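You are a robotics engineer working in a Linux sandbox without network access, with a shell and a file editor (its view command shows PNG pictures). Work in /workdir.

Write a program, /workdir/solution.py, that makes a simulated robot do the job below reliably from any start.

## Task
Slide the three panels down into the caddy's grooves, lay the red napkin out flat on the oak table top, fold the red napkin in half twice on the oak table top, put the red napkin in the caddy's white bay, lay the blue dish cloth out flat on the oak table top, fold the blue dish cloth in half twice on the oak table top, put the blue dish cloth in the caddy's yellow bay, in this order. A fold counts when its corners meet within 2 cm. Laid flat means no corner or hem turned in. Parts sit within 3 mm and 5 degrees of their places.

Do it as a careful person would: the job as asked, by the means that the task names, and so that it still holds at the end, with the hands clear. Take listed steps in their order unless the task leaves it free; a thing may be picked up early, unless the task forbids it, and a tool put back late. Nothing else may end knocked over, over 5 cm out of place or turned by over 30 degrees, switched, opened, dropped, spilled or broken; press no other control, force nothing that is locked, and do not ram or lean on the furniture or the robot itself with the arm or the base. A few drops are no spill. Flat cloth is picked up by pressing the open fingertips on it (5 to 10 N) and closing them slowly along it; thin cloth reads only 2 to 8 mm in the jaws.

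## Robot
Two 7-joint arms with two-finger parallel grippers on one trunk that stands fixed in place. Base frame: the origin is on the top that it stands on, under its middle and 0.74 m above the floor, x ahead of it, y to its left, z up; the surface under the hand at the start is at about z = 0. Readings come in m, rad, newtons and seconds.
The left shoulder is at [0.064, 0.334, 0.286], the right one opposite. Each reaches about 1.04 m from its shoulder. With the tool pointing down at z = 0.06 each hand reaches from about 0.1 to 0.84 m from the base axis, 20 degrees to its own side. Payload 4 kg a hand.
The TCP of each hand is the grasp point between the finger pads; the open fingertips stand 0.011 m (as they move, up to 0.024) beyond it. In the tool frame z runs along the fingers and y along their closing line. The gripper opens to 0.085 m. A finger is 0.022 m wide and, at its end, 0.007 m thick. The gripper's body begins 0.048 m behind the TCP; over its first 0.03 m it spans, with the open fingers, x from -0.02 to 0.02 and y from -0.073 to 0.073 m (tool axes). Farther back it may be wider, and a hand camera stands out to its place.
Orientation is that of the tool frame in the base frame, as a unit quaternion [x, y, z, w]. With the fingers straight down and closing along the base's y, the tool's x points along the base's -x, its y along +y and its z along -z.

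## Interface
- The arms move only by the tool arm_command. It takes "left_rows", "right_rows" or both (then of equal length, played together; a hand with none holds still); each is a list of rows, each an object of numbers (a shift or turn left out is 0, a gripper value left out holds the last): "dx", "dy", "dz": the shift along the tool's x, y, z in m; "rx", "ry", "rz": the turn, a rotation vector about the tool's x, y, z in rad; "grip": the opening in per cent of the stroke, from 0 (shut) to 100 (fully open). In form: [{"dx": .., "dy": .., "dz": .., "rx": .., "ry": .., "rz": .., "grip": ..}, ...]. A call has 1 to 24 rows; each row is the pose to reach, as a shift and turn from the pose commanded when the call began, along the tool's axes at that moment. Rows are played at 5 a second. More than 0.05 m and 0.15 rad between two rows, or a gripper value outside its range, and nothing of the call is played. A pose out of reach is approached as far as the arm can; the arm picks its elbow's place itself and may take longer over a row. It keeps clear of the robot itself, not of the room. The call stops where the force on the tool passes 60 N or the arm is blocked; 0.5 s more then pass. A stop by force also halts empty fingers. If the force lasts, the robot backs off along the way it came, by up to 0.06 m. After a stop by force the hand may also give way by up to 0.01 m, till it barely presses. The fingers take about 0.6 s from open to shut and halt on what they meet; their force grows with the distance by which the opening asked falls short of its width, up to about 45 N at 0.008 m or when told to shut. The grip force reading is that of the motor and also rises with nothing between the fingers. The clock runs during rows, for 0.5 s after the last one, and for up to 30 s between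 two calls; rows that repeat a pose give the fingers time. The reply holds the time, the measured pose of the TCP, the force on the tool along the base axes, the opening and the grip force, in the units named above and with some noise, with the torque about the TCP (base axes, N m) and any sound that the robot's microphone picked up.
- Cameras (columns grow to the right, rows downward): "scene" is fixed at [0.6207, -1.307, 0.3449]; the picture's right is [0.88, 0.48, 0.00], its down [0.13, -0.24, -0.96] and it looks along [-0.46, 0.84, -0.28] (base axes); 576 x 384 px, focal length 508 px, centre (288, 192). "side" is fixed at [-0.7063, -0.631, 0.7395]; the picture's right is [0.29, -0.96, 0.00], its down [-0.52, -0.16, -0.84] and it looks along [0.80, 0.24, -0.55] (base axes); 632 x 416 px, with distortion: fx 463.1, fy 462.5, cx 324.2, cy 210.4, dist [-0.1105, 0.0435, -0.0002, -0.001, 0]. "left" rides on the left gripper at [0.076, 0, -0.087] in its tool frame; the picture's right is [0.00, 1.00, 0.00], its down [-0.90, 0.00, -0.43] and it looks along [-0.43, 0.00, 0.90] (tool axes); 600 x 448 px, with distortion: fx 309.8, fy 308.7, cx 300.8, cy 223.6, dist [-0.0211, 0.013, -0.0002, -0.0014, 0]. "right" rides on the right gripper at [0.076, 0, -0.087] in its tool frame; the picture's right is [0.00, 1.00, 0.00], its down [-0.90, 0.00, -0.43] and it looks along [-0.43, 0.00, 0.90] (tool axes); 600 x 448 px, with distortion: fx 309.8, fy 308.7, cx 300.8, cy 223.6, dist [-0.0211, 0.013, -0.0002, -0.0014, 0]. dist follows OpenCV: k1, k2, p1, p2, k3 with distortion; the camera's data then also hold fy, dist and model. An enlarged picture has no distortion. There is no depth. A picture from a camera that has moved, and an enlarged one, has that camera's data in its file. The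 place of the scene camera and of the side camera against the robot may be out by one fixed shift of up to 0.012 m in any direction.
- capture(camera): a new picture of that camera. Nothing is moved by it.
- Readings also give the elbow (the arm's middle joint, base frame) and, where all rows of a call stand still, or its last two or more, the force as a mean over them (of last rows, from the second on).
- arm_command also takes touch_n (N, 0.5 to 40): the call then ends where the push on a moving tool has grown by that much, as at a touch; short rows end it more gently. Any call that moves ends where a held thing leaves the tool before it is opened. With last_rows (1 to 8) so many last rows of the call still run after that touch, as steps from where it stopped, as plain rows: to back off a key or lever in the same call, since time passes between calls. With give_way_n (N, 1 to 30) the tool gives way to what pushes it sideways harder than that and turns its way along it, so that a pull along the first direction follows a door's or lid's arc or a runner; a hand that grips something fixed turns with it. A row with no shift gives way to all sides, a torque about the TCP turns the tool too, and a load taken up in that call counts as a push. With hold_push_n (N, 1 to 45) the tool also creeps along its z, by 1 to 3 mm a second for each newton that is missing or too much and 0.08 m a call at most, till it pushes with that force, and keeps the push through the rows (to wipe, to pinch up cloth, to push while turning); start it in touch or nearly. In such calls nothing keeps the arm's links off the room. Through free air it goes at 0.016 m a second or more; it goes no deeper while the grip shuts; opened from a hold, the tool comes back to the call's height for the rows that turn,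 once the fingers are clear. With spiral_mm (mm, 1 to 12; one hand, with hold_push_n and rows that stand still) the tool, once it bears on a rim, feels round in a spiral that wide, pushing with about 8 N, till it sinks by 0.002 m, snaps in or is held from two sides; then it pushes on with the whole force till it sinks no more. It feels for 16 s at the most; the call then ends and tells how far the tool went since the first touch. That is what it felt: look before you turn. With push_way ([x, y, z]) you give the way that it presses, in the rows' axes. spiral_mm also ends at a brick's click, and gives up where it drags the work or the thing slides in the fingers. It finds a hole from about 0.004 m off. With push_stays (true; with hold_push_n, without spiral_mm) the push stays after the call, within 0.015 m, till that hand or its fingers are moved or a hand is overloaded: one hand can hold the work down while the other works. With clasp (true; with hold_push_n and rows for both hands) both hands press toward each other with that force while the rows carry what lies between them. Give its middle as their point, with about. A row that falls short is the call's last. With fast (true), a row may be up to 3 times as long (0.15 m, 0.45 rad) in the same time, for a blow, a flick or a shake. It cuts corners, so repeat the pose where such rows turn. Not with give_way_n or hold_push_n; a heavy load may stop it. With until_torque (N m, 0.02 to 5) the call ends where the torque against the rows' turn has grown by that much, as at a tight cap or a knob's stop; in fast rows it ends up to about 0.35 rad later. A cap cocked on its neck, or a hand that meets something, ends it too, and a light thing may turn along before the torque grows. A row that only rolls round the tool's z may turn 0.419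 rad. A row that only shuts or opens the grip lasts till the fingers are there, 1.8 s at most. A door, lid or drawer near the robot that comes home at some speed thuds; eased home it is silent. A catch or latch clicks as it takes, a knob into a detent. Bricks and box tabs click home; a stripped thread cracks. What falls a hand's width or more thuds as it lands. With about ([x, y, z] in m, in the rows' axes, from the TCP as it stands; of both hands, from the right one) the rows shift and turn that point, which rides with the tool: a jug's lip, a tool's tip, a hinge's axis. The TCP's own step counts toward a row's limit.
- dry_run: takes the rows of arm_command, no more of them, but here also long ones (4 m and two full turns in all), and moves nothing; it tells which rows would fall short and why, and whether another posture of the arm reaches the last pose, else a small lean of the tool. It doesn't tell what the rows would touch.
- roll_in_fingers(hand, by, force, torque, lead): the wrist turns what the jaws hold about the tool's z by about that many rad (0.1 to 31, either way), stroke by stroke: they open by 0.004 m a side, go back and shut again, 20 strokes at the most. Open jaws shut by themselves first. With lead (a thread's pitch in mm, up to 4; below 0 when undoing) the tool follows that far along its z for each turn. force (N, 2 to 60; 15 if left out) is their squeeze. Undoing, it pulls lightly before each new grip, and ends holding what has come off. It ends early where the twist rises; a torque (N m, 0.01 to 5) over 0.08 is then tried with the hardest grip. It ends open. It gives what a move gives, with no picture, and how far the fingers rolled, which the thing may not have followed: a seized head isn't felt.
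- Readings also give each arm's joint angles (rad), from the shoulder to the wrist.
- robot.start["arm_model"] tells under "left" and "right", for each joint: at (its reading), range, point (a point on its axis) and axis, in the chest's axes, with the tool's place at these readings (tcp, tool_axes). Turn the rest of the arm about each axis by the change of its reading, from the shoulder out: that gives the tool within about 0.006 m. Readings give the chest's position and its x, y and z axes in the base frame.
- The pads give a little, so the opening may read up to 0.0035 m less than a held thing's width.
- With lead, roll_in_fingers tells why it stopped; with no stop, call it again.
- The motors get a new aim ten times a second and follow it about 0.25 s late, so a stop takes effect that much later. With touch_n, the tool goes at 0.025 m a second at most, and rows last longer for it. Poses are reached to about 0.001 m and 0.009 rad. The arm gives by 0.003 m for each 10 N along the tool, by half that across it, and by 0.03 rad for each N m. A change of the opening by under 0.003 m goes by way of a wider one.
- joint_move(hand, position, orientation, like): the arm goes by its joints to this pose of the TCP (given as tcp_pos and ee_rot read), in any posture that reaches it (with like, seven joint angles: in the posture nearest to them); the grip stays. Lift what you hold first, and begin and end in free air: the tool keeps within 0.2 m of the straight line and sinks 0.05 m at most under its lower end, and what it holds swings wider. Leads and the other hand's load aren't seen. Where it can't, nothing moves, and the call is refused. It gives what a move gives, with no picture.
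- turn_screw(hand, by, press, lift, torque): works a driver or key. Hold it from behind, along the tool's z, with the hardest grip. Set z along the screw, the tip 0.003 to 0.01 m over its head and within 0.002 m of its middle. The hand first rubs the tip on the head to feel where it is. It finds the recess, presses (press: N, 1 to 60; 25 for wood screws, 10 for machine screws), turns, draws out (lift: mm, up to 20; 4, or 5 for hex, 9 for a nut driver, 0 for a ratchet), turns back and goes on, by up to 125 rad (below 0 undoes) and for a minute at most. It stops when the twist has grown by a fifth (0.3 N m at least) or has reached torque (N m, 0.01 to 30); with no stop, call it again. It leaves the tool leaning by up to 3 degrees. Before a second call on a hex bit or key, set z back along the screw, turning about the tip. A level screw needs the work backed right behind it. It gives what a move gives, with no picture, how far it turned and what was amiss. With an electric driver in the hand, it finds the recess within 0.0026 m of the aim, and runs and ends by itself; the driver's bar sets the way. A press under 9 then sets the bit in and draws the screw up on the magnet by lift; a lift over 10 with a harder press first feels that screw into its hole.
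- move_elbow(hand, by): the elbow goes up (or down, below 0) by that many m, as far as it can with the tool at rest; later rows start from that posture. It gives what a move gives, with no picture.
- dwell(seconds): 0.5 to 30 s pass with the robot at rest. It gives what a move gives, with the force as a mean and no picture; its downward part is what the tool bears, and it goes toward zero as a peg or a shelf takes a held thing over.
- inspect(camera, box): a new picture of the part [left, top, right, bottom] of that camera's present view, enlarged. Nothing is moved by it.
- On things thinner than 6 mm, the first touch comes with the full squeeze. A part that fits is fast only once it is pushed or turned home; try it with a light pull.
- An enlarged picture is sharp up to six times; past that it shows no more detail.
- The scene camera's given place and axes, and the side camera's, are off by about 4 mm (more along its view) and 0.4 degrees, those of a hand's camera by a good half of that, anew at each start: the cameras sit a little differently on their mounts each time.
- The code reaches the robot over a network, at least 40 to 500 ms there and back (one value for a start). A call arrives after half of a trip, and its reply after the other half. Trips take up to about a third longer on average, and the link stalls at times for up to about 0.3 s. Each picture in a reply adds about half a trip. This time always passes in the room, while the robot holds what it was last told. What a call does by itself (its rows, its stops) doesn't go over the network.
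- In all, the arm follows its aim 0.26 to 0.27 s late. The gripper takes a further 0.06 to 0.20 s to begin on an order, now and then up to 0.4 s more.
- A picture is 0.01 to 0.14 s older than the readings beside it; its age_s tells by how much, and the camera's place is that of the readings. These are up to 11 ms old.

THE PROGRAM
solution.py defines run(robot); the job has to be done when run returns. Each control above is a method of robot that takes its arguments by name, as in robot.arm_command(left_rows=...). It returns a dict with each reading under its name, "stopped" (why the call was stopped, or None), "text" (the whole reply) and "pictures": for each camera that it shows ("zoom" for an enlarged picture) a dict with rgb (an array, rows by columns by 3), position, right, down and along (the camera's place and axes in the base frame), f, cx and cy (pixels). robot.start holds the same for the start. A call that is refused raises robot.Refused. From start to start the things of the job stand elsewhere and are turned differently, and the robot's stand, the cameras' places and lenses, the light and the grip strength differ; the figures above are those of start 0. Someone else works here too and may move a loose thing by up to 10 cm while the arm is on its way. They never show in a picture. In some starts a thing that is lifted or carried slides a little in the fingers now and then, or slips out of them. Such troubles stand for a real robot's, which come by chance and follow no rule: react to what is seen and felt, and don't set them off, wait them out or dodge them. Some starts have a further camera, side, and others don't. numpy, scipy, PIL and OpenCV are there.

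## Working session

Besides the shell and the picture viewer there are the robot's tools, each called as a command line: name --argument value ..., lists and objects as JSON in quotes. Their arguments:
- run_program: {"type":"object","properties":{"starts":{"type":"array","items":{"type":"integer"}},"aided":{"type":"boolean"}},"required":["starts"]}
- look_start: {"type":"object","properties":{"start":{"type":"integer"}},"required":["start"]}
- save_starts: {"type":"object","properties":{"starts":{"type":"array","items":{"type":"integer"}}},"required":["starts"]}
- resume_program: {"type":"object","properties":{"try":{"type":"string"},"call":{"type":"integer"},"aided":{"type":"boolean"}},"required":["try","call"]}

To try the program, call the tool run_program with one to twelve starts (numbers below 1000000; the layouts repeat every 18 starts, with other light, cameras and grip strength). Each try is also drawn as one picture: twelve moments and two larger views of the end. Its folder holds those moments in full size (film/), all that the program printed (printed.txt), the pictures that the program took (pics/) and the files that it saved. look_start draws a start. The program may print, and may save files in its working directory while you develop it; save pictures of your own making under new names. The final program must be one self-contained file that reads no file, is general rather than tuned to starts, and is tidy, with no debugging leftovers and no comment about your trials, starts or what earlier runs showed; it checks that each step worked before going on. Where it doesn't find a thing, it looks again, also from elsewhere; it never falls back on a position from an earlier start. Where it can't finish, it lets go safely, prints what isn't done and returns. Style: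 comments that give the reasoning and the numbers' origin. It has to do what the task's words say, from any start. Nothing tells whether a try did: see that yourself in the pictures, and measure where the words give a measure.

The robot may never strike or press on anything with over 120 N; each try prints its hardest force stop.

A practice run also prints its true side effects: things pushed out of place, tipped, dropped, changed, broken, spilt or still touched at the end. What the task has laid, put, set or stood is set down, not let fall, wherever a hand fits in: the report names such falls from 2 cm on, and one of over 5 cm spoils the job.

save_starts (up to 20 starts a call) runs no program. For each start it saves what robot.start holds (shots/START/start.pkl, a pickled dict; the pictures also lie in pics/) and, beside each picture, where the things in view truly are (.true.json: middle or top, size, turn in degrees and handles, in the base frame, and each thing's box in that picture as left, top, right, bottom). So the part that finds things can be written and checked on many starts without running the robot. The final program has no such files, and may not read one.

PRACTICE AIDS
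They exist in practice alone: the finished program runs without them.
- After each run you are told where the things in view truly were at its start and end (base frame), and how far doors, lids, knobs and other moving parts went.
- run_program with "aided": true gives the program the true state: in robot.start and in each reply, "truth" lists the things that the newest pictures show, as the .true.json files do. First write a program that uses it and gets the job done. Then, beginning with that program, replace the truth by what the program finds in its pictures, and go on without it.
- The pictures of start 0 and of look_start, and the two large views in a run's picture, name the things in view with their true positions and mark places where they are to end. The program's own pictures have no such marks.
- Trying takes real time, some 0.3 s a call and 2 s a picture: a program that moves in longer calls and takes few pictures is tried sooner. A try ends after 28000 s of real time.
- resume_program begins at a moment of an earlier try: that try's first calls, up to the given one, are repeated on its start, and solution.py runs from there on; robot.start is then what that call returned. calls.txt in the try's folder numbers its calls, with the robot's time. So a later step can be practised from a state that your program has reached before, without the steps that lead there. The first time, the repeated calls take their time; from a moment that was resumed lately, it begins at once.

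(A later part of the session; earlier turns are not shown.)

```bash
cd /workdir; cat src/e_cloth.py
```

```text
# ---------------------------------------------------------------------------------------------
# Cloth
# ---------------------------------------------------------------------------------------------

CLOTH = 0.275                    # a cloth's side, measured in pictures
PINCH = 0.05                     # the opening from which a pinch starts
CORNER_PINCH, INSET = 0.045, 0.019     # that at a corner, and how far in from the tip; less slips, and more jams on a bunch
DEEPER = 0.02                    # jaws that shut round a raised ridge hold 38 mm of it, a pinch 18 mm
TABLE = ((0.41, 0.0), (0.37, 0.25), (0.35, -0.8), (0.45, -0.42), (0.15, -0.6), (0.15, 0.0), (0.1, -0.85))      # views of all of it


def turned_in(quad):
    """The corners that do not lie out. Bowed hems leave true corners up to 9 mm short of the fitted ones."""
    return np.flatnonzero((quad.missing > 0.011) | (quad.missing > 0.006) & (quad.blunt > 0.014))


def rumpled(view, dye, outward):
    """Whether a twice folded cloth is in disorder at its open corner, which points `outward`.

    The outline shows only the layer that reaches farthest. One that stops short, curls up or is tucked
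    in casts a shadow inside it: there the light changes by over 3 % a millimetre, on smooth cloth by 1 to 2 %.
    A corner that is 20 mm off lies at least 15 mm inside the outline."""
    pixels = np.argwhere(dye)[:, ::-1].astype(np.int32)
    corner = max(view.place(cv2.boxPoints(cv2.minAreaRect(pixels))), key=lambda p: p @ outward)
    hull = cv2.fillConvexPoly(np.zeros_like(dye), cv2.convexHull(pixels), 1)
    inside = (cv2.distanceTransform(hull, cv2.DIST_L2, 5) > 15) & (cv2.distanceTransform(dye, cv2.DIST_L2, 5) > 4)
    shaded = view.place(np.argwhere(inside & (view.shading(1.0) > 0.03))[:, ::-1])
    return (np.linalg.norm(shaded - corner, axis=1) < 0.06).sum() > 25


def neat_folds(cloth):
    """0 for a cloth that lies flat, 1 or 2 if it is neatly halved that often, else None."""
    quad = cloth.quad()
    if quad is None:
        return None
    short, long = np.sort(quad.sides).reshape(2, 2)
    if short.min() > CLOTH - 0.01 and quad.bulge < 0.005 and not len(turned_in(quad)):
        return 0
    # Corners 20 mm apart would make the folded cloth 10 mm wider.
    if short.max() < CLOTH / 2 + 0.012 and short.min() > CLOTH / 2 - 0.015 and quad.bulge < 0.008 and np.abs(quad.missing).max() < 0.015:
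        if long.min() > CLOTH - 0.012:
            return 1
        if long.max() < CLOTH / 2 + 0.013 and not rumpled(cloth.view, cloth.dye, -X - Y):
            return 2
    return None


class ClothJob:
    """Lays one cloth flat, folds it twice and puts it away."""

    def __init__(self, arms, panels, colour):
        self.arms, self.panels, self.colour = arms, panels, colour
        self.place = WORK            # where the cloth should be
        self.folds = -1              # the folds seen since it last lay flat; -1 till then
        self.accepted = False        # whether it was seen to lie neatly in its bay
        self.let_go_at, self.strokes = [], []
        self.widest, self.was_wide = 0.0, False
        self.stalls, self.lifts, self.hooks = 0, 0, 0
        self.dice = np.random.default_rng(0)

    # Looking

    def view(self, xy):
        far = abs(xy[1]) > 0.5
        picture = self.arms.look_down('left' if xy[1] > 0.15 else 'right', xy, 0.5 if far else 0.6, np.pi / 2 if far else np.pi)
        cloth = Cloth(TopView(picture, xy, 0.27), self.colour)
        cloth.name = keep(picture, self.colour + DEV.pop('tag', '')); draw(cloth)  #DEV
        return cloth

    def look(self):
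        """The cloth from above: where it should be, else anywhere on the table."""
        for xy in (self.place, *TABLE):
            cloth = self.view(np.array(xy))
            if xy is self.place and self.let_go_at and (not cloth.area or cloth.cut_off):
                for hand in filter(self.hooked, HANDS):
                    if self.hooks == 5:
                        raise GiveUp('it stays caught on a finger')
                    self.unhook(hand)
                    raise Trouble('the cloth hung on a finger')
                cloth = self.view(xy)
            for _ in range(2):
                if cloth.area and cloth.cut_off:
                    cloth = self.view(cloth.centre)
            if cloth.area:
                return cloth
        raise GiveUp('it is not to be seen')

    def hooked(self, hand):
        """Whether the dye shows right at the fingertips, against two parts of the table."""
        for yaw in (0.6 * np.pi, 1.4 * np.pi):
            self.arms.travel({**PARKED, hand: PARKED[hand].but(z=0.36, yaw=yaw, gap=0.025)})
            picture = self.arms.picture(hand, [240, 232, 360, 312])
            show(picture, 'hook'); say('hook share', hand, dye_mask(picture['rgb'], picture['oak'], self.colour).mean())  #DEV
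            if dye_mask(picture['rgb'], picture['oak'], self.colour).mean() < 0.03:
                return False
        return True

    def unhook(self, hand):
        """Now and then the cloth clings to a pad after the jaws have opened, too fast to be pulled off along the finger.

        The other hand takes hold of it and pulls across the pad, from each of four sides and ever harder."""
        arms, other, side = self.arms, OTHER[hand], SIDE[hand] * Y
        self.hooks += 1
        caught = fingertips(WORK + 0.1 * side, 0.02, np.pi + SIDE[hand] * np.pi / 2, gap=0.03)
        grip = fingertips(WORK, 0, np.pi - SIDE[hand] * np.pi / 2, -0.35 * side, PINCH)
        arms.travel({hand: caught.but(shift=-0.28 * side, rise=0.28), other: ASIDE[other]})
        arms.move({hand: caught}, step=0.03)
        arms.move({other: [grip.but(shift=-0.1 * side, z=CRUISE), grip.but(rise=0.04)]})
        self.pinch({other: grip})
        slack = fingertips(WORK - 0.01 * side, 0.13, grip.yaw, -0.85 * side)      # a little above the clinging spot
        for pull, quarters in zip(np.repeat((15, 25, 35), 4), (0, 1, 2, 3, 3, 2, 1, 0, 0, 1, 2, 3)):
            arms.move({other: slack, hand: caught.but(rise=0.07, yaw=caught.yaw - SIDE[hand] * quarters * np.pi / 2)}, step=0.02)
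            fast = arms.move({other: slack.but(shift=-0.1 * side)}, step=0.005, touch_n=float(pull))
            state(arms, 'pulled %s %s' % (pull, fast)); peek(arms, at(WORK + 0.04 * side, 0.1), 0.15, 'zpull')  #DEV
            if not fast:
                return self.trail(other)
        arms.move({other: slack}, step=0.02)
        self.let_go([other])

    # Taking hold and letting go

    def touch_down(self, poses):
        """From free air down to the table, gently for the last centimetre."""
        self.arms.move({h: p.but(rise=0.011) for h, p in poses.items()}, step=0.02)
        self.arms.move({h: p.but(rise=-0.012) for h, p in poses.items()}, step=0.004, touch_n=3)

    def shut(self, poses, rise=0.0, **options):
        """Shuts the jaws slowly from the poses' openings, with the fingertips kept at their height."""
        now = self.arms.poses()
        self.arms.move({h: [fingertips(self.arms.tips(h), self.arms.tips(h)[2] + rise, now[h].yaw, now[h].lean, p.gap * f)
                            for f in (1, 1, 0.86, 0.72, 0.58, 0.44, 0.3, 0, 0)] for h, p in poses.items()}, **options)
        state(self.arms, 'pinched')  #DEV
        if any(self.arms.width(hand) < EMPTY for hand in poses):
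            raise Trouble('a pinch missed')

    def pinch(self, poses):
        """Presses the open fingertips on the cloth and shuts them along it."""
        self.touch_down(poses)
        self.shut(poses, hold_push_n=7)

    def pinch_corners(self, poses):
        """Jaws that stay over 4 mm apart have jammed on a bunch, which would slip or lie down crumpled. They take it anew, higher up.

        Under 1.3 mm they hold no loop, only an edge that would slip too."""
        arms = self.arms
        self.pinch(poses)
        thick = {hand: arms.pose(hand) for hand in poses if arms.width(hand) > 0.004}
        if thick:
            arms.move({h: [fingertips(arms.tips(h), arms.tips(h)[2] + rise, now.yaw, gap=gap)
                           for gap, rise in ((0.014, 0.001), (0.014, 0.003), (0.014, 0.005), (0.0, 0.005), (0.0, 0.005))] for h, now in thick.items()})
            state(arms, 'pinched')  #DEV
        if any(arms.width(hand) < 0.0013 for hand in poses):
            raise Trouble('a pinch missed')

    def hover(self, poses, height=0.04):
        """Takes the hands over their poses; a hand without one goes no farther aside than it must."""
        poses = {hand: pose.but(rise=height) for hand, pose in poses.items()}
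        aside = {hand: stand_aside(hand, self.arms.pose(hand).yaw) for hand in HANDS}
        near = {hand: pose.but(xy=PARKED[hand].p) for hand, pose in aside.items()}
        self.arms.travel({**(near if clearance({**near, **poses}) > 0.06 else aside), **poses})

    def let_go(self, hands, gap=0.03):
        now = self.arms.poses()
        self.let_go_at = [now[hand].p[:2] for hand in hands]
        self.arms.move({h: [now[h].but(gap=gap * f, rise=0.002 * k) for k, f in enumerate((0.4, 0.7, 1, 1))]
                        + [now[h].but(z=max(now[h].p[2], CRUISE), gap=gap)] for h in hands})

    def free_hands(self):
        """After trouble: a cloth that still hangs from a hand is laid on the work place."""
        keeps = [hand for hand in self.arms.holding() if self.arms.pose(hand).p[2] > 0.07][:1]
        opens = [hand for hand in HANDS if hand not in keeps and self.arms.width(hand) < 0.02]
        if opens:
            self.let_go(opens)
        for hand in keeps:
            self.trail(hand)
        self.arms.park()

    # Laying flat

    def trail(self, hand):
        """Draws the cloth that hangs from one hand across the work place, which shakes out the heap."""
        yaw, side = np.clip(self.arms.pose(hand).yaw, 0.4 * np.pi, 1.55 * np.pi), SIDE[hand] * Y
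        self.arms.travel({hand: Pose(at(WORK + 0.2 * side, 0.4), yaw), OTHER[hand]: stand_aside(OTHER[hand], self.arms.pose(OTHER[hand]).yaw)})
        self.arms.move({hand: Pose(at(WORK - 0.18 * side, 0.032), yaw)}, step=0.035)
        self.let_go([hand], PINCH)

    def pinch_at(self, hand, xy, closing):
        """The pinch at xy, on the table or a bay's floor, if the hand reaches it clear of caddy, panels and stand."""
        around = [self.panels.caddy, self.panels.stand] + self.panels.known()
        ground = min(self.panels.caddy.height(xy), FLOOR)
        for lean in np.outer((0, 0.25, 0.45), unit(xy - BASE[hand])):
            for yaw in sorted(yaws_for(hand, xy, closing, lean), key=lambda yaw: abs(yaw - np.pi)):
                pose = fingertips(xy, ground, yaw, lean, PINCH)
                body = pose.p + gripper_points(PINCH + 0.01) @ pose.R.T
                heights = np.max([thing.height(body[:, :2]) for thing in around if thing], 0)
                if abs(unit(lean) @ closing) < 0.3 and not (heights > np.maximum(body[:, 2], ground)).any():
                    return pose
        return None

    def drag_out(self, cloth):
        """Takes the cloth by a corner, or else anywhere, and trails it over the work place.

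        The tip that hung lowest, and so lies farthest from where the cloth was let go, is a true corner."""
        # With both fingers on the cloth, a pinch takes the top layer alone; that undoes a fold.
        inset = 0.021 + 0.013 * (bool(self.let_go_at) and self.dice.random() < 0.5)
        spots = [(tip.quality + (12 * min(norm(tip.p - p) for p in self.let_go_at) + 0.3 * self.dice.random() if self.let_go_at else
                                 8 * cloth.view.sample(cloth.depth, tip.p + 0.06 * tip.inward) + 0.1 * self.dice.random()),
                  tip.p + inset * tip.inward, tip.inward) for tip in cloth.tips()]
        spots += [(cloth.view.sample(cloth.depth, xy) - 1, xy, direction(self.dice.uniform(0, np.pi)))
                  for xy in self.dice.choice(cloth.points, 200)]
        hands = sorted(HANDS, key=lambda hand: norm(cloth.centre - BASE[hand]))
        grips = ((hand, self.pinch_at(hand, xy, closing)) for _, xy, closing in sorted(spots, key=lambda spot: -spot[0]) for hand in hands)
        hand, grip = next((pair for pair in grips if pair[1]), (None, None))
        if grip is None:
            raise GiveUp('it lies out of reach')
        draw(cloth, [(grip.p[:2], perp(direction(grip.yaw)), PINCH)], 'drag')  #DEV
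        self.hover({hand: grip})
        self.pinch({hand: grip})
        self.place = WORK
        if self.panels.caddy.height(grip.p[:2]) and self.arms.move({hand: grip.but(z=0.12, gap=None)}, touch_n=6):
            self.let_go([hand])
            raise Trouble('the cloth is caught in the caddy')
        way = [grip.but(z=0.13, gap=None)]
        if grip.p[1] < self.panels.caddy.xy[1] - BEAM:      # round the caddy's far end, so that it neither snags nor can fall in
            lane = max(0.52, self.panels.caddy.xy[0] + 0.34)
            yaw = np.clip(grip.yaw, 0.4 * np.pi, 1.55 * np.pi)
            way += [Pose([lane - 0.09, -0.76, 0.28], yaw), Pose([lane, -0.6, 0.33], yaw), Pose([lane, -0.35, 0.38], yaw)]
        self.arms.move({hand: way})
        self.trail(hand)

    def corner_pairs(self, cloth):
        """Pairs of tips, best first: a hem's length apart, with all the cloth to one side of them."""
        tips, pairs = cloth.tips(), []
        # What the fingers just held is often still bunched; what hung free has opened. Chance gets out of ruts.
        scores = [0.5 * tip.quality - 0.15 * any(norm(tip.p - p) < 0.06 for p in self.let_go_at)
                  + min(0.03 * self.lifts, 0.2) * self.dice.random() for tip in tips]
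        for (a, first), (b, second) in combinations(zip(tips, scores), 2):
            length = norm(a.p - b.p) / CLOTH
            aside = (cloth.points - a.p) @ perp(unit(a.p - b.p))
            astride = min((aside > 0.01).mean(), (aside < -0.01).mean())
            if 0.5 < length < 1.3:
                pairs.append((min(length, 0.95) - 4 * max(0, length - 1.04) - 2.5 * astride + first + second, a, b))
        return [pair[1:] for pair in sorted(pairs, key=lambda pair: -pair[0])]

    @staticmethod
    def lifting_rows(grips, body, flip):
        """Up from two pinches to where the cloth hangs free, turning the line between the hands to y.

        `body` is the side, +x or -x, to which the cloth would then lie from the hands."""
        middle, half = (grips['left'].p + grips['right'].p)[:2] / 2, (grips['left'].p - grips['right'].p)[:2] / 2
        turn = wrap(np.pi / 2 - heading(half))
        start, count = WORK + (-body if flip else body) * 0.18 * X, int(max(9 + 4 * flip, abs(turn) / 0.1 + 4))
        ways, twist = {}, 0.0
        for hand, grip in grips.items():
            ranges = np.array([yaw_range(hand, Pose(at(WORK + (x, 0.12 * SIDE[hand]), 0), 0)) for x in (-0.18, 0.18)])
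            wanted = grip.yaw + turn + flip * body * SIDE[hand] * np.pi / 2      # the corners must point to the new side
            yaw = np.clip(wanted, ranges[:, 0].max(), ranges[:, 1].min())
< truncated lines 258-336 >
...d)]
        # The outline doesn't tell which of two opposite hems is turned in, and a stroke at the wrong one does no harm.
        faults = []
        for i, share in product(range(4), (0.5, 0.07, 0.93)):
            short = CLOTH - (1 - share) * quad.sides[i - 1] - share * quad.sides[(i + 1) % 4]
            inward = perp(unit(quad.edges[i]))
            faults += [(quad.corners[i] + share * quad.edges[i] - short * inward, inward, short)] * int(short > 0.016)
        return faults

    def flatten(self, cloth):
        """One step toward flat. The corners that were held end tucked under; flipped, they curl up and can be ironed out."""
        quad, strokes, self.strokes = cloth.quad(), self.strokes, []
        wide = quad is not None and cloth.area > 0.8 * CLOTH ** 2 and quad.sides.min() > 0.225 and quad.missing.max() < 0.05
        for k, stroke in enumerate(strokes if wide else []):
            if self.faults(quad, stroke):
                DEV['tag'] = stroke  #DEV
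                for fault in self.faults(quad, stroke):
                    self.iron(*fault, stroke)
                self.strokes = strokes[k + 1:]
                return
        self.stalls = 0 if wide or cloth.area > self.widest + 0.004 else self.stalls + 1
        self.widest = cloth.area if wide or self.stalls == 2 else max(self.widest, cloth.area)
        if norm(cloth.centre - WORK) > 0.2 or self.stalls == 2:
            DEV['tag'] = 'drag'  #DEV
            self.drag_out(cloth)
            self.widest = 0.0
        else:
            flip = bool(wide and (cloth.area > 0.88 * CLOTH ** 2 or self.was_wide))
            DEV['tag'] = 'flip' if flip else 'spread'  #DEV
            self.spread(cloth, flip)
            self.strokes = ['hems', 'plough', 'draw', 'plough', 'draw'] * flip
        self.was_wide = wide

    # Folding

    @staticmethod
    def plan_fold(quad, line, insets, splay, way):
        """Both hands on the fold line, that far in from its two ends, and their path: (merit, grips, lifts, lays) or None.

        Close together, the hands must splay, that is lean apart."""
        line, breadth, length = quad.axis(line)
        top, offsets = length / 2 + 0.025, {1: breadth / 2 - insets[0], -1: breadth / 2 - insets[1]}
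        plans = []
        for end in (1, -1):      # the end that the left hand takes
            out = {h: end * SIDE[h] * line for h in HANDS}
            arm = {h: offsets[end * SIDE[h]] * out[h] for h in HANDS}
            for yaws in product(*(yaws_for(h, quad.centre + arm[h], perp(line), splay * out[h]) for h in HANDS)):
                yaw = dict(zip(HANDS, yaws))

                def pose(h, centre, z, turn, lean):
                    outward, reach, lean_out = turned(out[h], turn), norm(arm[h]), splay
                    if splay and z and h == 'right':
                        # Its deeper grip must lie lower, or on the table farther back; else the fold line arches and the halves ripple.
                        drop = np.clip(z - 0.019, 0, DEEPER * np.cos(lean))
                        centre, z, reach, lean_out = centre - np.sqrt(DEEPER ** 2 - drop ** 2) * way, z - drop, reach - 0.005, 0.7 * splay
                    return fingertips(centre + reach * outward, z, yaw[h] + turn, lean_out * outward + lean * way, None if z else PINCH)

                def hands(centre, z, turn=0.0, lean=0.0):
                    return {h: pose(h, centre, z, turn, lean) for h in HANDS}
                grips, start = hands(quad.centre, 0), WORK - 0.13 * way
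                turn = wrap(heading(way) - heading(perp(line)), np.pi)
                lifts = [hands(quad.centre + f * (start - quad.centre), top, f * turn) for f in np.linspace(0, 1, 7)]
                lays = [hands(start + x * way, z, turn, lean)
                        for x, z, lean in ((0.01, top - 0.03, 0), (0.11, 0.045, 0.39), (0.14, 0.019, 0.5), (0.17, 0.013, 0.5))]
                stages = [grips] + lifts[::3] + lays
                room = min(map(clearance, stages))
                if room > 0.012 and all(reachable(h, stage[h]) for stage in stages for h in HANDS):
                    margin = min(ease(h, stage[h]) for stage in stages for h in HANDS)
                    plans.append((min(room, 0.04) + min(margin, 0.06) - 0.015 * abs(turn), grips, lifts, lays))
        return max(plans, key=lambda plan: plan[0], default=None)

    def pinch_both_layers(self, grips, first):
        """A pinch takes the top layer alone, except at the first fold, where the two are one.

        So the hand there goes first and raises a tent. The other shuts round the tent's ridge without pressing."""
        arms, second = self.arms, OTHER[first]
        out = unit((grips[first].p - grips[second].p)[:2])
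        foot = grips[second].p + finger_length(PINCH) * grips[second].R[:, 2]
        around = fingertips(foot, 0, grips[second].yaw, grips[second].lean - 0.25 * out, 0.06)
        self.hover({first: grips[first], second: around})
        arms.move({first: grips[first].but(rise=0.011), second: around.but(rise=0.014)}, step=0.02)
        self.pinch({first: grips[first]})
        for _ in range(2):      # a loop of the top layer alone reads under 2.4 mm; the crease it leaves helps the next pinch
            if arms.width(first) < 0.0024:
                arms.move({first: [arms.pose(first).but(gap=0.02, rise=0.004), grips[first].but(rise=0.018)]}, step=0.01)
                self.pinch({first: grips[first]})
        span = norm((arms.tips(first) - foot)[:2])
        arms.move({first: [fingertips(foot[:2] + np.sqrt(span ** 2 - z ** 2) * out, z, grips[first].yaw, grips[first].lean)
                           for z in (0.017, 0.034, 0.05)]}, step=0.01)
        arms.move({second: around.but(rise=0.0022 + 0.011 * np.sin(norm(around.lean)))}, step=0.01)      # the fingers' low edges 2 mm up
        self.shut({second: around})

    def fold(self, cloth):
        """Lifts the cloth by its fold line, so that the halves hang even, and lays it down trailing.

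        The first fold comes to lie on the left and the second on the far side, so the hands work side by side after it."""
        arms, quad, way = self.arms, cloth.quad(), X if self.folds else Y
        plans = [self.plan_fold(quad, Y, (0.018, 0.042), 0.26, way)] if self.folds else \
            [self.plan_fold(quad, line, (0.022, 0.022), 0.0, way) for line in (X, Y)]
        plan = max(filter(None, plans), key=lambda plan: plan[0], default=None)
        if plan is None:
            self.folds = -1
            return self.spread(cloth, False)
        _, grips, lifts, lays = plan
        draw(cloth, [(g.p[:2], perp(direction(g.yaw)), PINCH) for g in grips.values()])  #DEV
        if self.folds:
            self.pinch_both_layers(grips, 'left')
        else:
            self.hover(grips)
            self.pinch(grips)
        arms.move({h: [stage[h] for stage in lifts] for h in HANDS}, step=0.03)
        state(arms, 'lifted'); peek(arms, (arms.tips('left') + arms.tips('right')) / 2 - [0, 0, 0.06], 0.17, 'zhang')  #DEV
        if self.folds and 'side' in arms.robot.start['pictures']: peek(arms, (arms.tips('left') + arms.tips('right')) / 2 - [0, 0, 0.05], 0.15, 'zside', 'side')  #DEV
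        arms.move({h: [stage[h] for stage in lays] for h in HANDS}, step=0.02)
        # Opened a little, the rear finger tips the pinched ridge forward on its way out.
        arms.move({h: [pose.but(gap=0.013), pose.but(gap=0.021), pose.but(shift=0.035 * way, rise=0.03),
                       pose.but(shift=0.035 * way, z=CRUISE, lean=lifts[-1][h].lean)] for h, pose in lays[-1].items()}, step=0.02)
        self.let_go_at = [WORK + 0.07 * (Y + self.folds * X)]

    # Putting away

    def take_folded(self, cloth):
        """Leaves all four layers clamped in the right hand, at the middle of the second fold.

        No finger gets under cloth that lies flat, so the left hand first raises that fold by the end where all layers meet."""
        arms, quad = self.arms, cloth.quad()
        i = np.argmax(quad.edges @ Y)
        along, side = unit(quad.edges[i]), -perp(unit(quad.edges[i]))
        spots = {'left': quad.corners[i] + quad.edges[i] - 0.016 * along - 0.019 * side,
                 'right': quad.corners[i] + quad.edges[i] / 2 - 0.004 * along - 0.002 * side}
        # The wrists lean apart, and the cameras face away from each other.
        grips = {h: fingertips(spots[h], 0, heading(along) + np.pi * (h == 'left'), 0.33 * SIDE[h] * along, gap) for h, gap in zip(HANDS, (PINCH, 0.06))}
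        if not all(reachable(h, grips[h]) for h in HANDS) or clearance(grips) < 0.012:
            self.folds = -1
            raise Trouble('the folded cloth lies out of reach')
        draw(cloth, [(spots[h], side, grips[h].gap) for h in HANDS])  #DEV
        self.hover(grips, 0.05)
        self.pinch({'left': grips['left']})
        arms.move({'left': arms.pose('left').but(rise=0.04, shift=0.006 * side)}, step=0.01)
        arms.move({'right': grips['right'].but(rise=0.009)}, step=0.01)
        self.shut({'right': grips['right']})
        for _ in range(2):      # four layers read 2.7 to 8 mm; jaws that stay farther apart have jammed on a buckle, which a higher tent draws out
            if arms.width('right') > 0.0085:
                now = arms.poses()
                arms.move({'right': [fingertips(arms.tips('right'), arms.tips('right')[2], now['right'].yaw, now['right'].lean, gap)
                                     for gap in (0.018, 0.028, 0.028, 0.028)],
                           'left': [now['left'].but(rise=rise) for rise in (0, 0, 0.004, 0.008)]})
                self.shut({'right': grips['right'].but(gap=0.028)})
        arms.move({'right': arms.pose('right').but(rise=0.025)}, step=0.01)
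        left = arms.pose('left')
        arms.move({'left': [left.but(gap=0.015), left.but(gap=0.025), left.but(shift=0.05 * along, rise=0.03),
                            left.but(shift=0.16 * along, z=CRUISE)]}, step=0.02)
        arms.move({'right': arms.pose('right').but(z=0.22, lean=-0.15 * along)}, step=0.025)      # the lean at which the fold hangs level
        state(arms, 'taken')  #DEV
        if not 0.0022 < arms.width('right') < 0.0085:
            self.folds = -1
            raise Trouble('the inner layers are not held')

    def put_away(self, cloth):
        """Carries the folded cloth to its bay and lays it in, trailing."""
        arms = self.arms

        def bay_pose(x, z):
            """Across the caddy and away from the arm's base, with the wrist tipped that way.

            The grip is 15 mm off the fold's middle, toward the camera."""
            yaw = wrap(self.panels.caddy.yaw, np.pi)
            way, front = -perp(direction(yaw)), -direction(yaw)
            return fingertips(self.panels.caddy.bay(self.colour) + x * way + 0.015 * front, FLOOR + z, yaw, 0.42 * way + 0.15 * front)

        self.take_folded(cloth)
        peek(arms, arms.pose('right').p - [0, 0, 0.07], 0.13, 'zcarry')  #DEV
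        arms.travel({'right': bay_pose(-0.08, 0.2), 'left': PARKED['left']})
        arms.move({'right': [bay_pose(-0.08, 0.2)] * 2})
        picture = arms.picture('right')
        show(picture, 'zhover', True); say('hover', self.panels.caddy.edge_points(picture, 4)[3])  #DEV
        if self.panels.caddy.edge_points(picture, 4)[3] < 0.3:
            self.panels.look_at_caddy()
            arms.travel({'right': bay_pose(-0.08, 0.2)})
        self.place = self.panels.caddy.bay(self.colour)
        # The hem hangs 105 to 125 mm below the fingertips. It lands next to the wall with the hand
        # already under way, so that no corner is tucked; the hand then comes down at 45 degrees.
        path = ((-0.08, 0.14), (-0.07, 0.118), (0.026, 0.025), (0.04, 0.014))
        arms.move({'right': [bay_pose(x, z) for x, z in path]}, step=0.015)
        state(arms, 'in bay')  #DEV
        arms.move({'right': [bay_pose(*path[-1]).but(gap=gap) for gap in (0.015, 0.028, 0.028)] + [bay_pose(0.06, z) for z in (0.04, 0.15)]}, step=0.02)

    def is_put_away(self):
        """True if all the dye lies inside the bay, in a patch of the folded cloth's size."""
        caddy, bay = self.panels.caddy, self.panels.caddy.bay(self.colour)
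        picture = self.arms.look_down('right', bay, 0.5, np.pi / 2)
        view = TopView(picture, bay, 0.2, FLOOR + 0.005)
        dye = opened(view.redrawn(dye_mask(picture['rgb'], picture['oak'], self.colour)), 2)
        cv2.imwrite(keep(picture, self.colour + 'bay'), view.rgb[:, :, ::-1])  #DEV
        peek(self.arms, at(bay, FLOOR), 0.13, 'zbay', 'right')  #DEV
        if dye.sum() * view.scale ** 2 < 0.008:
            return False
        points = view.place(np.argwhere(dye)[:, ::-1]) - bay
        extent = max(np.abs(points @ caddy.along).max(), np.abs(points @ perp(caddy.along)).max())
        sides = cv2.minAreaRect(points.astype(np.float32))[1]
        say('BAY extent %.0f sides %.0f %.0f' % (1e3 * extent, 1e3 * sides[0], 1e3 * sides[1]), 'middle', f3(points.mean(0)))  #DEV
        stripes = 0.018 if self.colour == 'red' else 0.036      # white stripes may lie along one of its edges, or the dish cloth's along two
        return (extent < 0.103 and CLOTH / 2 - stripes < min(sides) and max(sides) < CLOTH / 2 + 0.018
                and (self.accepted or not rumpled(view, dye, Y - X)))

    def advance(self):
        """Looks, and takes the step that is due. Each fold counts only if the one before was seen to be neat."""
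        self.accepted = self.place is not WORK and self.is_put_away()
        if self.accepted:
            return True
        cloth = self.look()
        folds = neat_folds(cloth)
        self.folds, spoilt = (folds, False) if folds is not None and folds <= self.folds + 1 else (-1, self.folds >= 0)
        report(cloth, self); dev_guard()  #DEV
        if 'fold' in cloth.name: peek(self.arms, at(cloth.centre - 0.05 * Y, 0), 0.13 if cloth.area < 0.03 else 0.19, 'zlow')  #DEV
        if spoilt and cloth.area < 0.7 * CLOTH ** 2:      # lifted by two corners, it would stay folded
            DEV['tag'] = 'drag'  #DEV
            self.drag_out(cloth)
        elif self.folds < 0:
            self.flatten(cloth)
        elif self.folds < 2:
            DEV['tag'] = 'fold%d' % (self.folds + 1)  #DEV
            self.fold(cloth)
            if self.folds == 1:
                self.panels.look_at_caddy()      # it is loose, and may have shifted since it was last seen
        else:
            self.put_away(cloth)
        return False

    def run(self):
        upset = False
        for _ in range(100):
            try:
                if upset:
                    self.free_hands()
                upset = False
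                if self.advance():
                    return
            except Trouble as trouble:
                say('TROUBLE', trouble); state(self.arms); dev_guard(trouble)  #DEV
                upset = True
        raise GiveUp('it has not come to lie in its bay, neatly folded')
```

```bash
cd /workdir; sed -n 255,340p src/e_cloth.py; cat src/f_main.py; cat dev/exp21.py dev/exp22.py
```

```text
            ranges = np.array([yaw_range(hand, Pose(at(WORK + (x, 0.12 * SIDE[hand]), 0), 0)) for x in (-0.18, 0.18)])
            wanted = grip.yaw + turn + flip * body * SIDE[hand] * np.pi / 2      # the corners must point to the new side
            yaw = np.clip(wanted, ranges[:, 0].max(), ranges[:, 1].min())
            ways[hand], twist = [], twist + abs(yaw - wanted)
            for i in range(1, count + 1):
                done = max(0, (i - 3) / (count - 3))
                xy = middle + (start - middle) * i / count + SIDE[hand] * 0.92 * turned(half, turn * done)      # with slack in the hem
                ways[hand].append(Pose(at(xy, TIP + 0.32 * min(1, i / 8)), grip.yaw + (yaw - grip.yaw) * done))
        return ways, abs(turn), twist

    def plan_lift(self, cloth, a, b, flip):
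        """The cheapest way to take two tips in two hands, as (grips, rows), or None."""
        plans = []
        for left, right in ((a, b), (b, a)):
            body = -np.sign((cloth.centre - left.p) @ perp(left.p - right.p))
            choices = [[fingertips(tip.p + INSET * tip.inward, 0, yaw, gap=CORNER_PINCH)
                        for yaw in yaws_for(hand, tip.p + INSET * tip.inward, tip.inward)] for hand, tip in zip(HANDS, (left, right))]
            for pair in product(*choices):
                grips = dict(zip(HANDS, pair))
                ways, turn, twist = self.lifting_rows(grips, body, flip)
                if turn < 2.1 and all(reachable(h, pose, 0.1) for h in HANDS for pose in ways[h][2::3]):
                    stages = [grips, {h: grips[h].but(z=CRUISE) for h in HANDS}] + [{h: ways[h][i] for h in HANDS} for i in (3, 6, -1)]
                    room = min(map(clearance, stages))
                    plans += [(0.5 * turn + 2 * twist + 20 * max(0, 0.05 - room), grips, ways)] * int(room > 0.015)
        return min(plans, key=lambda plan: plan[0])[1:] if plans else None

    def spread(self, cloth, flip):
        """Lifts the cloth by two corners, draws the hem taut and lays it down trailing, with `flip` on its other face."""
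        arms, self.lifts = self.arms, self.lifts + 1
        plan = next(filter(None, (self.plan_lift(cloth, a, b, flip) for a, b in self.corner_pairs(cloth)[:4])), None)
        if plan is None:
            return self.drag_out(cloth)
        grips, ways = plan
        draw(cloth, [(g.p[:2], perp(direction(g.yaw)), PINCH) for g in grips.values()], 'flip' * flip)  #DEV
        self.hover(grips)
        self.pinch_corners(grips)
        self.place, start = WORK, ways['left'][-1].p[0]
        arms.move(ways, step=0.048)
        if not arms.move({h: ways[h][-1].but(xy=(start, WORK[1] + SIDE[h] * 0.17)) for h in HANDS}, step=0.004, touch_n=2):
            raise Trouble('a corner has slipped')
        state(arms, 'taut')  #DEV
        now, way = arms.poses(), np.sign(WORK[0] - start)
        half = (now['left'].p[1] - now['right'].p[1]) / 2 - 0.003
        path = ((-0.18, 0.285), (0.075, 0.025), (0.105, 0.02), (0.115, 0.007))      # 45 degrees down, so it rolls out without slack
        arms.move({h: [fingertips(WORK + (way * x, SIDE[h] * half), z, now[h].yaw) for x, z in path] for h in HANDS}, step=0.03)
        self.let_go(HANDS)

    def iron(self, corner, inward, missing, stroke):
        """One finger pins the cloth on its diagonal while the other opens toward the corner.

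        To 'plough', it starts behind a flap that lies on top and skims 2 mm high, which turns the flap
        out. To 'draw', it starts on the cloth next to the tip and pulls the last bend straight."""
        if stroke != 'draw':
            reach = 2 * missing + 0.026
            last = min(reach - 0.006, 0.083)
            steps = [(gap, 0.002) for gap in np.linspace(0.012, last, int(last / 0.006) - 1)] + [(last, 0.0)]
        else:
            reach = min(missing + 0.052, 0.09)
            first = reach - missing - 0.012
            steps = [(gap, 0.0005) for gap in np.linspace(first, min(first + missing, 0.083), int(missing / 0.004) + 2)]
        pin, plans = corner + (reach + 0.0035) * inward, []      # a fingertip's middle is 3.5 mm from its pad
        for hand in HANDS:
            for yaw in yaws_for(hand, pin, inward):
                way = [fingertips(pin - (gap / 2 + 0.0035) * inward, (gap / 2 + 0.007) * high / (gap + 0.007), yaw,
                                  high / (gap + 0.007) * inward, gap) for gap, high in steps]
                now = self.arms.pose(hand)
                if all(reachable(hand, pose) for pose in way):
                    plans.append((abs(yaw - now.yaw) + 10 * norm(now.p[:2] - pin) - 10 * SIDE[hand] * (pin - WORK)[1], hand, way))
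        if not plans:
            raise Trouble('the corner is out of reach')
        _, hand, way = min(plans, key=lambda plan: plan[0])
        self.hover({hand: way[0]})
        self.touch_down({hand: way[0]})
        rise = self.arms.pose(hand).p[2] - way[0].p[2]
        self.arms.move({hand: [pose.but(rise=rise) for pose in way[:1] + way + way[-1:] * 2]}, hold_push_n=5)
        self.arms.move({hand: [self.arms.pose(hand).but(rise=rise) for rise in (0.01, 0.055)]}, step=0.03)

    @staticmethod
    def faults(quad, stroke):
        """Where that stroke is due: for each place the hem's true position, the way in, and how much is missing."""
        if stroke != 'hems':
            return [(quad.corners[i], quad.inward[i], quad.missing[i]) for i in turned_in(quad)]
        # The outline doesn't tell which of two opposite hems is turned in, and a stroke at the wrong one does no harm.
        faults = []
        for i, share in product(range(4), (0.5, 0.07, 0.93)):
            short = CLOTH - (1 - share) * quad.sides[i - 1] - share * quad.sides[(i + 1) % 4]
# ---------------------------------------------------------------------------------------------
# The job
# ---------------------------------------------------------------------------------------------

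def run(robot):
    arms = Arms(robot)
    panels = PanelJob(arms)
    napkin, dish_cloth = ClothJob(arms, panels, 'red'), ClothJob(arms, panels, 'blue')
    steps = [('sliding the panels into the grooves', panels),
             ('laying out, folding and putting away the red napkin', napkin),
             ('laying out, folding and putting away the blue dish cloth', dish_cloth),
             ('making sure that the red napkin still lies folded in its bay', napkin)]
    try:
        while steps:
            steps[0][1].run()
            say('PANELS DONE' if len(steps) == 4 else 'STEP DONE')  #DEV
            steps.pop(0)
        print('The job is done.')
    except GiveUp as reason:
        print('Stopped, as %s. Not done: %s.' % (reason, '; '.join(name for name, _ in steps)))
    try:
        if steps:
            steps[0][1].free_hands()
        arms.park()
    except Trouble as trouble:
        print('The hands are not parked: %s.' % trouble)
DEV['limit'] = 5000
Caddy.bay = lambda self, colour: self.groove((0.5 if colour == 'red' else -0.5) * np.sign(self.along[0]))
_row = Arms.row
def row(self, hand, pose):
    r = _row(self, hand, pose)
    if DEV.get('fake') == hand: r['grip'] = 0.0
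    return r
Arms.row = row
_let_go, _trail = ClothJob.let_go, ClothJob.trail
def let_go(self, hands, gap=0.03):
    if DEV.get('fake'): DEV['fake'] = None; hands = HANDS
    _let_go(self, hands, gap)
ClothJob.let_go = let_go
def trail(self, hand):
    if DEV.get('fake'):
        h, DEV['fake'] = DEV['fake'], None; _let_go(self, [h])
    elif DEV.pop('test', None):
        DEV['fake'] = hand; say('HOOKED?', hand, self.hooked(hand))
        return self.unhook(hand)
    _trail(self, hand)
ClothJob.trail = trail
def run(robot):
    DEV['limit'] = 1900
    arms = Arms(robot); panels = PanelJob(arms)
    if DEV.get('mock'): panels.run()
    else: panels.find_caddy(); panels.survey([np.array(xy) for xy in OVERVIEWS[1:]])
    say('PANELS DONE')
    try:
        job = ClothJob(arms, panels, 'red')
        if DEV.get('mock'):
            for h in HANDS: job.unhook(h); arms.park()
        job.run(); say('RED DONE')
        if time.time() - DEV['t0'] < 1500:
            job = ClothJob(arms, panels, 'blue'); DEV['test'] = 1
            try:
                cloth = job.look(); report(cloth, job); job.drag_out(cloth)
            except Trouble as trouble:
                say('TROUBLE', trouble); state(arms); DEV['fake'] = None; job.free_hands()
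            job.run(); say('BLUE DONE')
    except GiveUp as e: say('GIVEUP', e)
    arms.park()
```

```bash
cd /workdir; cat dev/cl.sh; for s in 114 116 108; do echo == $s; bash dev/cl.sh 027 $s 70; done
```

```text
#!/bin/bash
# cl.sh run start [lines]: compact cloth log
sed -n '/PANELS DONE/,$p' runs/$1_start$2/log.txt | grep -v '  real=\|lifted\|PANELS' | sed 's/^#[0-9]* t=//; s/RESULT //; s/; the commanded pose.*//; s/pinched real=[0-9]* l .*\] w\(0.0[0-9]*\) F.*| r .*\] w\(0.0[0-9]*\) F.*/P(\1,\2)/; s/P(0.08[0-9]*,/P(/; s/,0.08[0-9]*)/)/; s/folds /f/' | awk '/ P\(/{p=p" "$2; next}{print $0 p; p=""}' | sed 's/P(0.0/(./g; s/,0.0/,./g' | cut -c1-170 | head -${3:-40}
== 114
51 006_red f-1 A213 
81 007_reddrag f-1 A374  (.026)
106 taut real=254 l [0.23, 0.103, 0.345] w0.0107 F[-0.7, -1.6, 0.3] j0.5 | r [0.231, -0.104, 0.343] w0.0022 F[-0.1, 0.6, -0.3] j-1.8 (.119,.032) (.114,.032)
122 008_redspread f-1 A533 
150 taut real=413 l [0.59, 0.11, 0.341] w0.0024 F[-0.4, -1.6, -0.3] j-0.3 | r [0.588, -0.11, 0.344] w0.0020 F[0.0, 2.4, 0.4] j-0.6 (.033,.049) (.024,.024)
166 009_redspread f-1 A651 s 233 266 258 275 m 32 -8 -6 24 b 5 10 11 9 g4
192 taut real=541 l [0.23, 0.116, 0.344] w0.0020 F[-0.6, -2.4, 0.8] j-0.4 | r [0.23, -0.117, 0.342] w0.0019 F[0.1, 2.0, -0.9] j-0.1 (.053,.019) (.020,.019)
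210 010_redspread f-1 A708 s 261 270 273 277 m 16 22 13 19 b 7 18 14 25 g2
237 taut real=672 l [0.23, 0.118, 0.342] w0.0024 F[-0.5, -2.3, 0.2] j-0.4 | r [0.229, -0.118, 0.345] w0.0085 F[0.3, 1.5, -0.8] j-0.2 (.024,.098) (.024,.085)
256 011_redflip f-1 A730 s 279 275 271 271 m 25 7 33 10 b 39 9 77 12 g7
288 012_redplough f-1 A751 s 278 276 272 274 m 6 6 13 10 b 11 7 19 11 g11
307 013_reddraw f-1 A753 s 280 274 271 274 m 6 5 12 10 b 12 9 17 11 g8
326 014_redplough f-1 A756 s 279 275 272 274 m 6 5 3 10 b 10 8 9 12 g7
351 taut real=938 l [0.229, 0.123, 0.343] w0.0016 F[0.2, -2.5, 0.6] j-0.2 | r [0.23, -0.122, 0.342] w0.0015 F[0.4, 1.7, 0.1] j-0.7 (.035,.015)
363 015_redflip f0 A751 s 277 271 273 275 m 4 7 3 6 b 7 10 9 13 g4
408 017_redfold1 f1 A385 s 279 137 277 138 m 4 6 1 2 b 13 11 9 9 g3 (.020,.025)
466 022_redfold2 f-1 A195 s 146 127 138 152 m 16 -1 7 9 b 31 4 22 10 g12 (.013,.600) (.025,.603) (.019,.097)
496 024_reddrag f-1 A292  (.019)
524 taut real=1559 l [0.23, 0.112, 0.345] w0.0021 F[-0.1, -2.3, 0.1] j-1.1 | r [0.23, -0.113, 0.342] w0.0018 F[0.4, 0.7, 0.1] j0.2 (.042,.030) (.021,.030)
539 025_redspread f-1 A518 
569 026_reddrag f-1 A282  (.019)
591 taut real=1774 l [0.589, 0.092, 0.342] w0.0020 F[-0.6, -1.1, -0.1] j-0.6 | r [0.588, -0.094, 0.346] w0.0020 F[-0.5, 1.1, 0.2] j0.1 (.020,.117) (.020,.117)
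608 027_redspread f-1 A562 s 250 257 219 241 m 23 5 45 -5 b 30 8 95 18 g13
624 ['stopped in row 3 (right hand): the held thing left the tool (.030,.020)
632 TROUBLE a corner has slipped
632 GIVEUP time
636 END real=1920
== 116
44 UNTWIST left [1.56, -0.424, 0.356, 1.534, 0.36, 1.92, -1.087]
47 UNTWISTED [0.644, -0.353, -0.023, 1.525, 0.124, 1.81, -0.623]
48 006_red f-1 A210 
73 007_reddrag f-1 A468  (.019)
97 taut real=224 l [0.592, 0.099, 0.34] w0.0017 F[-0.2, -1.6, -0.8] j-0.4 | r [0.591, -0.099, 0.34] w0.0021 F[0.0, 2.9, 0.2] j-0.5 (.017,.024)
113 008_redspread f-1 A586 
138 taut real=337 l [0.23, 0.115, 0.343] w0.0021 F[0.4, -2.2, -0.3] j-0.2 | r [0.23, -0.116, 0.342] w0.0017 F[0.1, 2.0, 0.8] j-1.1 (.021,.020)
149 009_redspread f-1 A726 s 273 271 272 269 m 21 6 22 0 b 25 10 27 11 g2
172 taut real=442 l [0.23, 0.115, 0.343] w0.0021 F[0.0, -1.2, -0.1] j0.1 | r [0.23, -0.114, 0.343] w0.0028 F[0.1, 2.1, -0.8] j-1.2 (.021,.027)
184 010_redflip f-1 A724 s 278 267 267 276 m 7 36 0 22 b 8 78 11 49 g6
209 011_redplough f-1 A752 s 276 272 271 276 m 7 7 1 8 b 10 9 11 12 g6
237 taut real=626 l [0.231, 0.12, 0.343] w0.0022 F[0.6, -1.6, 0.2] j-0.5 | r [0.229, -0.119, 0.345] w0.0013 F[0.6, 1.8, -1.4] j-0.7 (.032,.046) (.022,.013)
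250 012_redflip f-1 A746 s 276 274 274 274 m 8 2 22 3 b 12 10 11 12 g1
266 013_redplough f0 A749 s 277 271 266 279 m 8 4 3 5 b 9 12 13 13 g1
303 015_redfold1 f1 A384 s 279 137 278 137 m 2 5 2 2 b 11 11 9 10 g2 (.023,.021)
355 020_redfold2 f-1 A198 s 135 129 143 173 m 5 3 -1 31 b 13 13 8 9 g9 (.022,.607) (.041,.607) (.036,.026)
381 022_reddrag f-1 A262  (.018)
415 taut real=1308 l [0.589, 0.105, 0.344] w0.0027 F[0.5, -2.3, -0.6] j-0.4 | r [0.59, -0.105, 0.341] w0.0020 F[0.6, 2.3, -0.3] j-0.1 (.044,.020) (.036,.020)
435 023_redspread f-1 A281 
458 024_reddrag f-1 A377  (.017)
478 taut real=1555 l [0.229, 0.108, 0.342] w0.0019 F[-0.4, -1.6, -0.3] j0.1 | r [0.23, -0.108, 0.342] w0.0020 F[0.2, 2.0, 0.1] j-0.1 (.019,.020)
490 025_redspread f-1 A456 
514 taut real=1670 l [0.591, 0.099, 0.338] w0.0020 F[-0.9, -2.6, -0.7] j-0.4 | r [0.589, -0.102, 0.341] w0.0026 F[1.0, 2.3, -0.2] j0.2 (.028,.026)
530 026_redspread f-1 A674 s 268 263 253 276 m 29 7 31 9 b 28 16 69 9 g17
555 taut real=1798 l [0.23, 0.108, 0.342] w0.0018 F[0.4, -0.4, -0.1] j-0.5 | r [0.231, -0.111, 0.343] w0.0029 F[-1.0, 1.4, -0.3] j0.1 (.032,.029)
568 027_redflip f-1 A677 s 267 266 262 272 m 11 40 21 12 b 17 37 18 20 g4
619 028_redplough f-1 A728 s 274 274 260 274 m 6 19 5 7 b 14 20 15 26 g2
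619 GIVEUP time
623 END real=1941
== 108
46 UNTWIST left [1.576, -0.361, 0.515, 1.487, 0.368, 1.854, -0.951]
50 UNTWISTED [0.555, -0.262, -0.014, 1.471, 0.106, 1.763, -0.539]
50 006_red f-1 A278 
77 007_reddrag f-1 A444  (.022)
99 taut real=225 l [0.23, 0.115, 0.343] w0.0024 F[0.6, -0.6, 0.3] j-0.1 | r [0.23, -0.115, 0.343] w0.0019 F[0.2, 1.0, -0.3] j-0.6 (.024,.024)
112 008_redspread f-1 A730 s 272 265 274 277 m 19 12 13 2 b 9 14 11 10 g2
128 TROUBLE a pinch missed (.007,.028)
142 009_redflip f-1 A721 s 270 270 270 275 m 33 10 11 2 b 10 14 12 8 g1
170 taut real=417 l [0.23, 0.118, 0.345] w0.0020 F[0.1, 0.4, -0.5] j0.1 | r [0.228, -0.12, 0.345] w0.0021 F[-0.2, 0.5, -0.1] j-1.9 (.020,.021)
182 010_redflip f-1 A728 s 276 274 270 273 m 28 18 20 8 b 9 16 29 12 g2
225 011_redplough f-1 A746 s 280 275 267 273 m 8 9 4 9 b 18 10 11 12 g2
240 012_reddraw f0 A750 s 280 275 269 273 m 6 9 4 8 b 13 11 13 12 g1
282 014_redfold1 f1 A385 s 277 139 280 137 m 5 6 2 2 b 20 11 7 8 g2 (.020,.045)
334 UNTWIST right [0.25, -0.442, 0.564, 1.838, 0.429, 1.62, -1.257] (.020,.600) (.054,.600) (.024,.025)
339 UNTWISTED [-0.881, -0.307, -0.035, 1.827, 0.126, 1.468, -0.724]
347 019_redfold2 f2 A180 s 132 129 139 137 m 4 1 11 5 b 15 16 25 8 g2
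381 taken real=1176 l [0.474, 0.213, 0.169] w0.0254 F[-1.6, -0.7, 0.5] j-0.6 | r [0.461, -0.012, 0.221] w0.0025 F[0.1, 1.0, 0.2] j-0.3 (.038,.601) (.033,.027)
387 hover 0.9130434782608695
392 in bay real=1267 l [0.4, 0.24, 0.3] w0.0852 F[-0.1, 0.0, 0.0] j-0.7 | r [0.275, -0.586, 0.043] w0.0025 F[-0.4, 0.3, 0.2] j0.2
400 BAY extent 94 sides 140 133 middle [0.002, -0.022]
400 RED DONE
418 028_blue f-1 A243 
440 hook share right 0.07007829977628635 (.028)
445 hook share right 0.1194407158836689
445 HOOKED? right True
471 ['stopped in row 10 (right hand): the held thing left the tool (.038,.025)
474 pulled 15 False real=1543 l [0.409, 0.128, 0.146] w0.0030 F[0.1, -0.1, 0.2] j-1.2 | r [0.409, -0.1, 0.113] w0.0001 F[-1.0, 0.4, -0.2] j-0.2
494 032_blue f-1 A201 
515 taut real=1714 l [0.229, 0.124, 0.344] w0.0037 F[-1.2, -0.9, -0.6] j-1.9 | r [0.23, -0.123, 0.343] w0.0029 F[1.0, 1.3, 0.6] j-0.2 (.036,.032)
528 033_bluespread f-1 A195 
556 taut real=1856 l [0.592, 0.09, 0.344] w0.0019 F[-0.7, -2.6, 0.6] j-1.3 | r [0.59, -0.092, 0.345] w0.0047 F[1.1, 3.1, 0.3] j-0.1 (.042,.068) (.024,.047)
576 034_bluespread f-1 A281 
576 GIVEUP time
580 END real=1931
```

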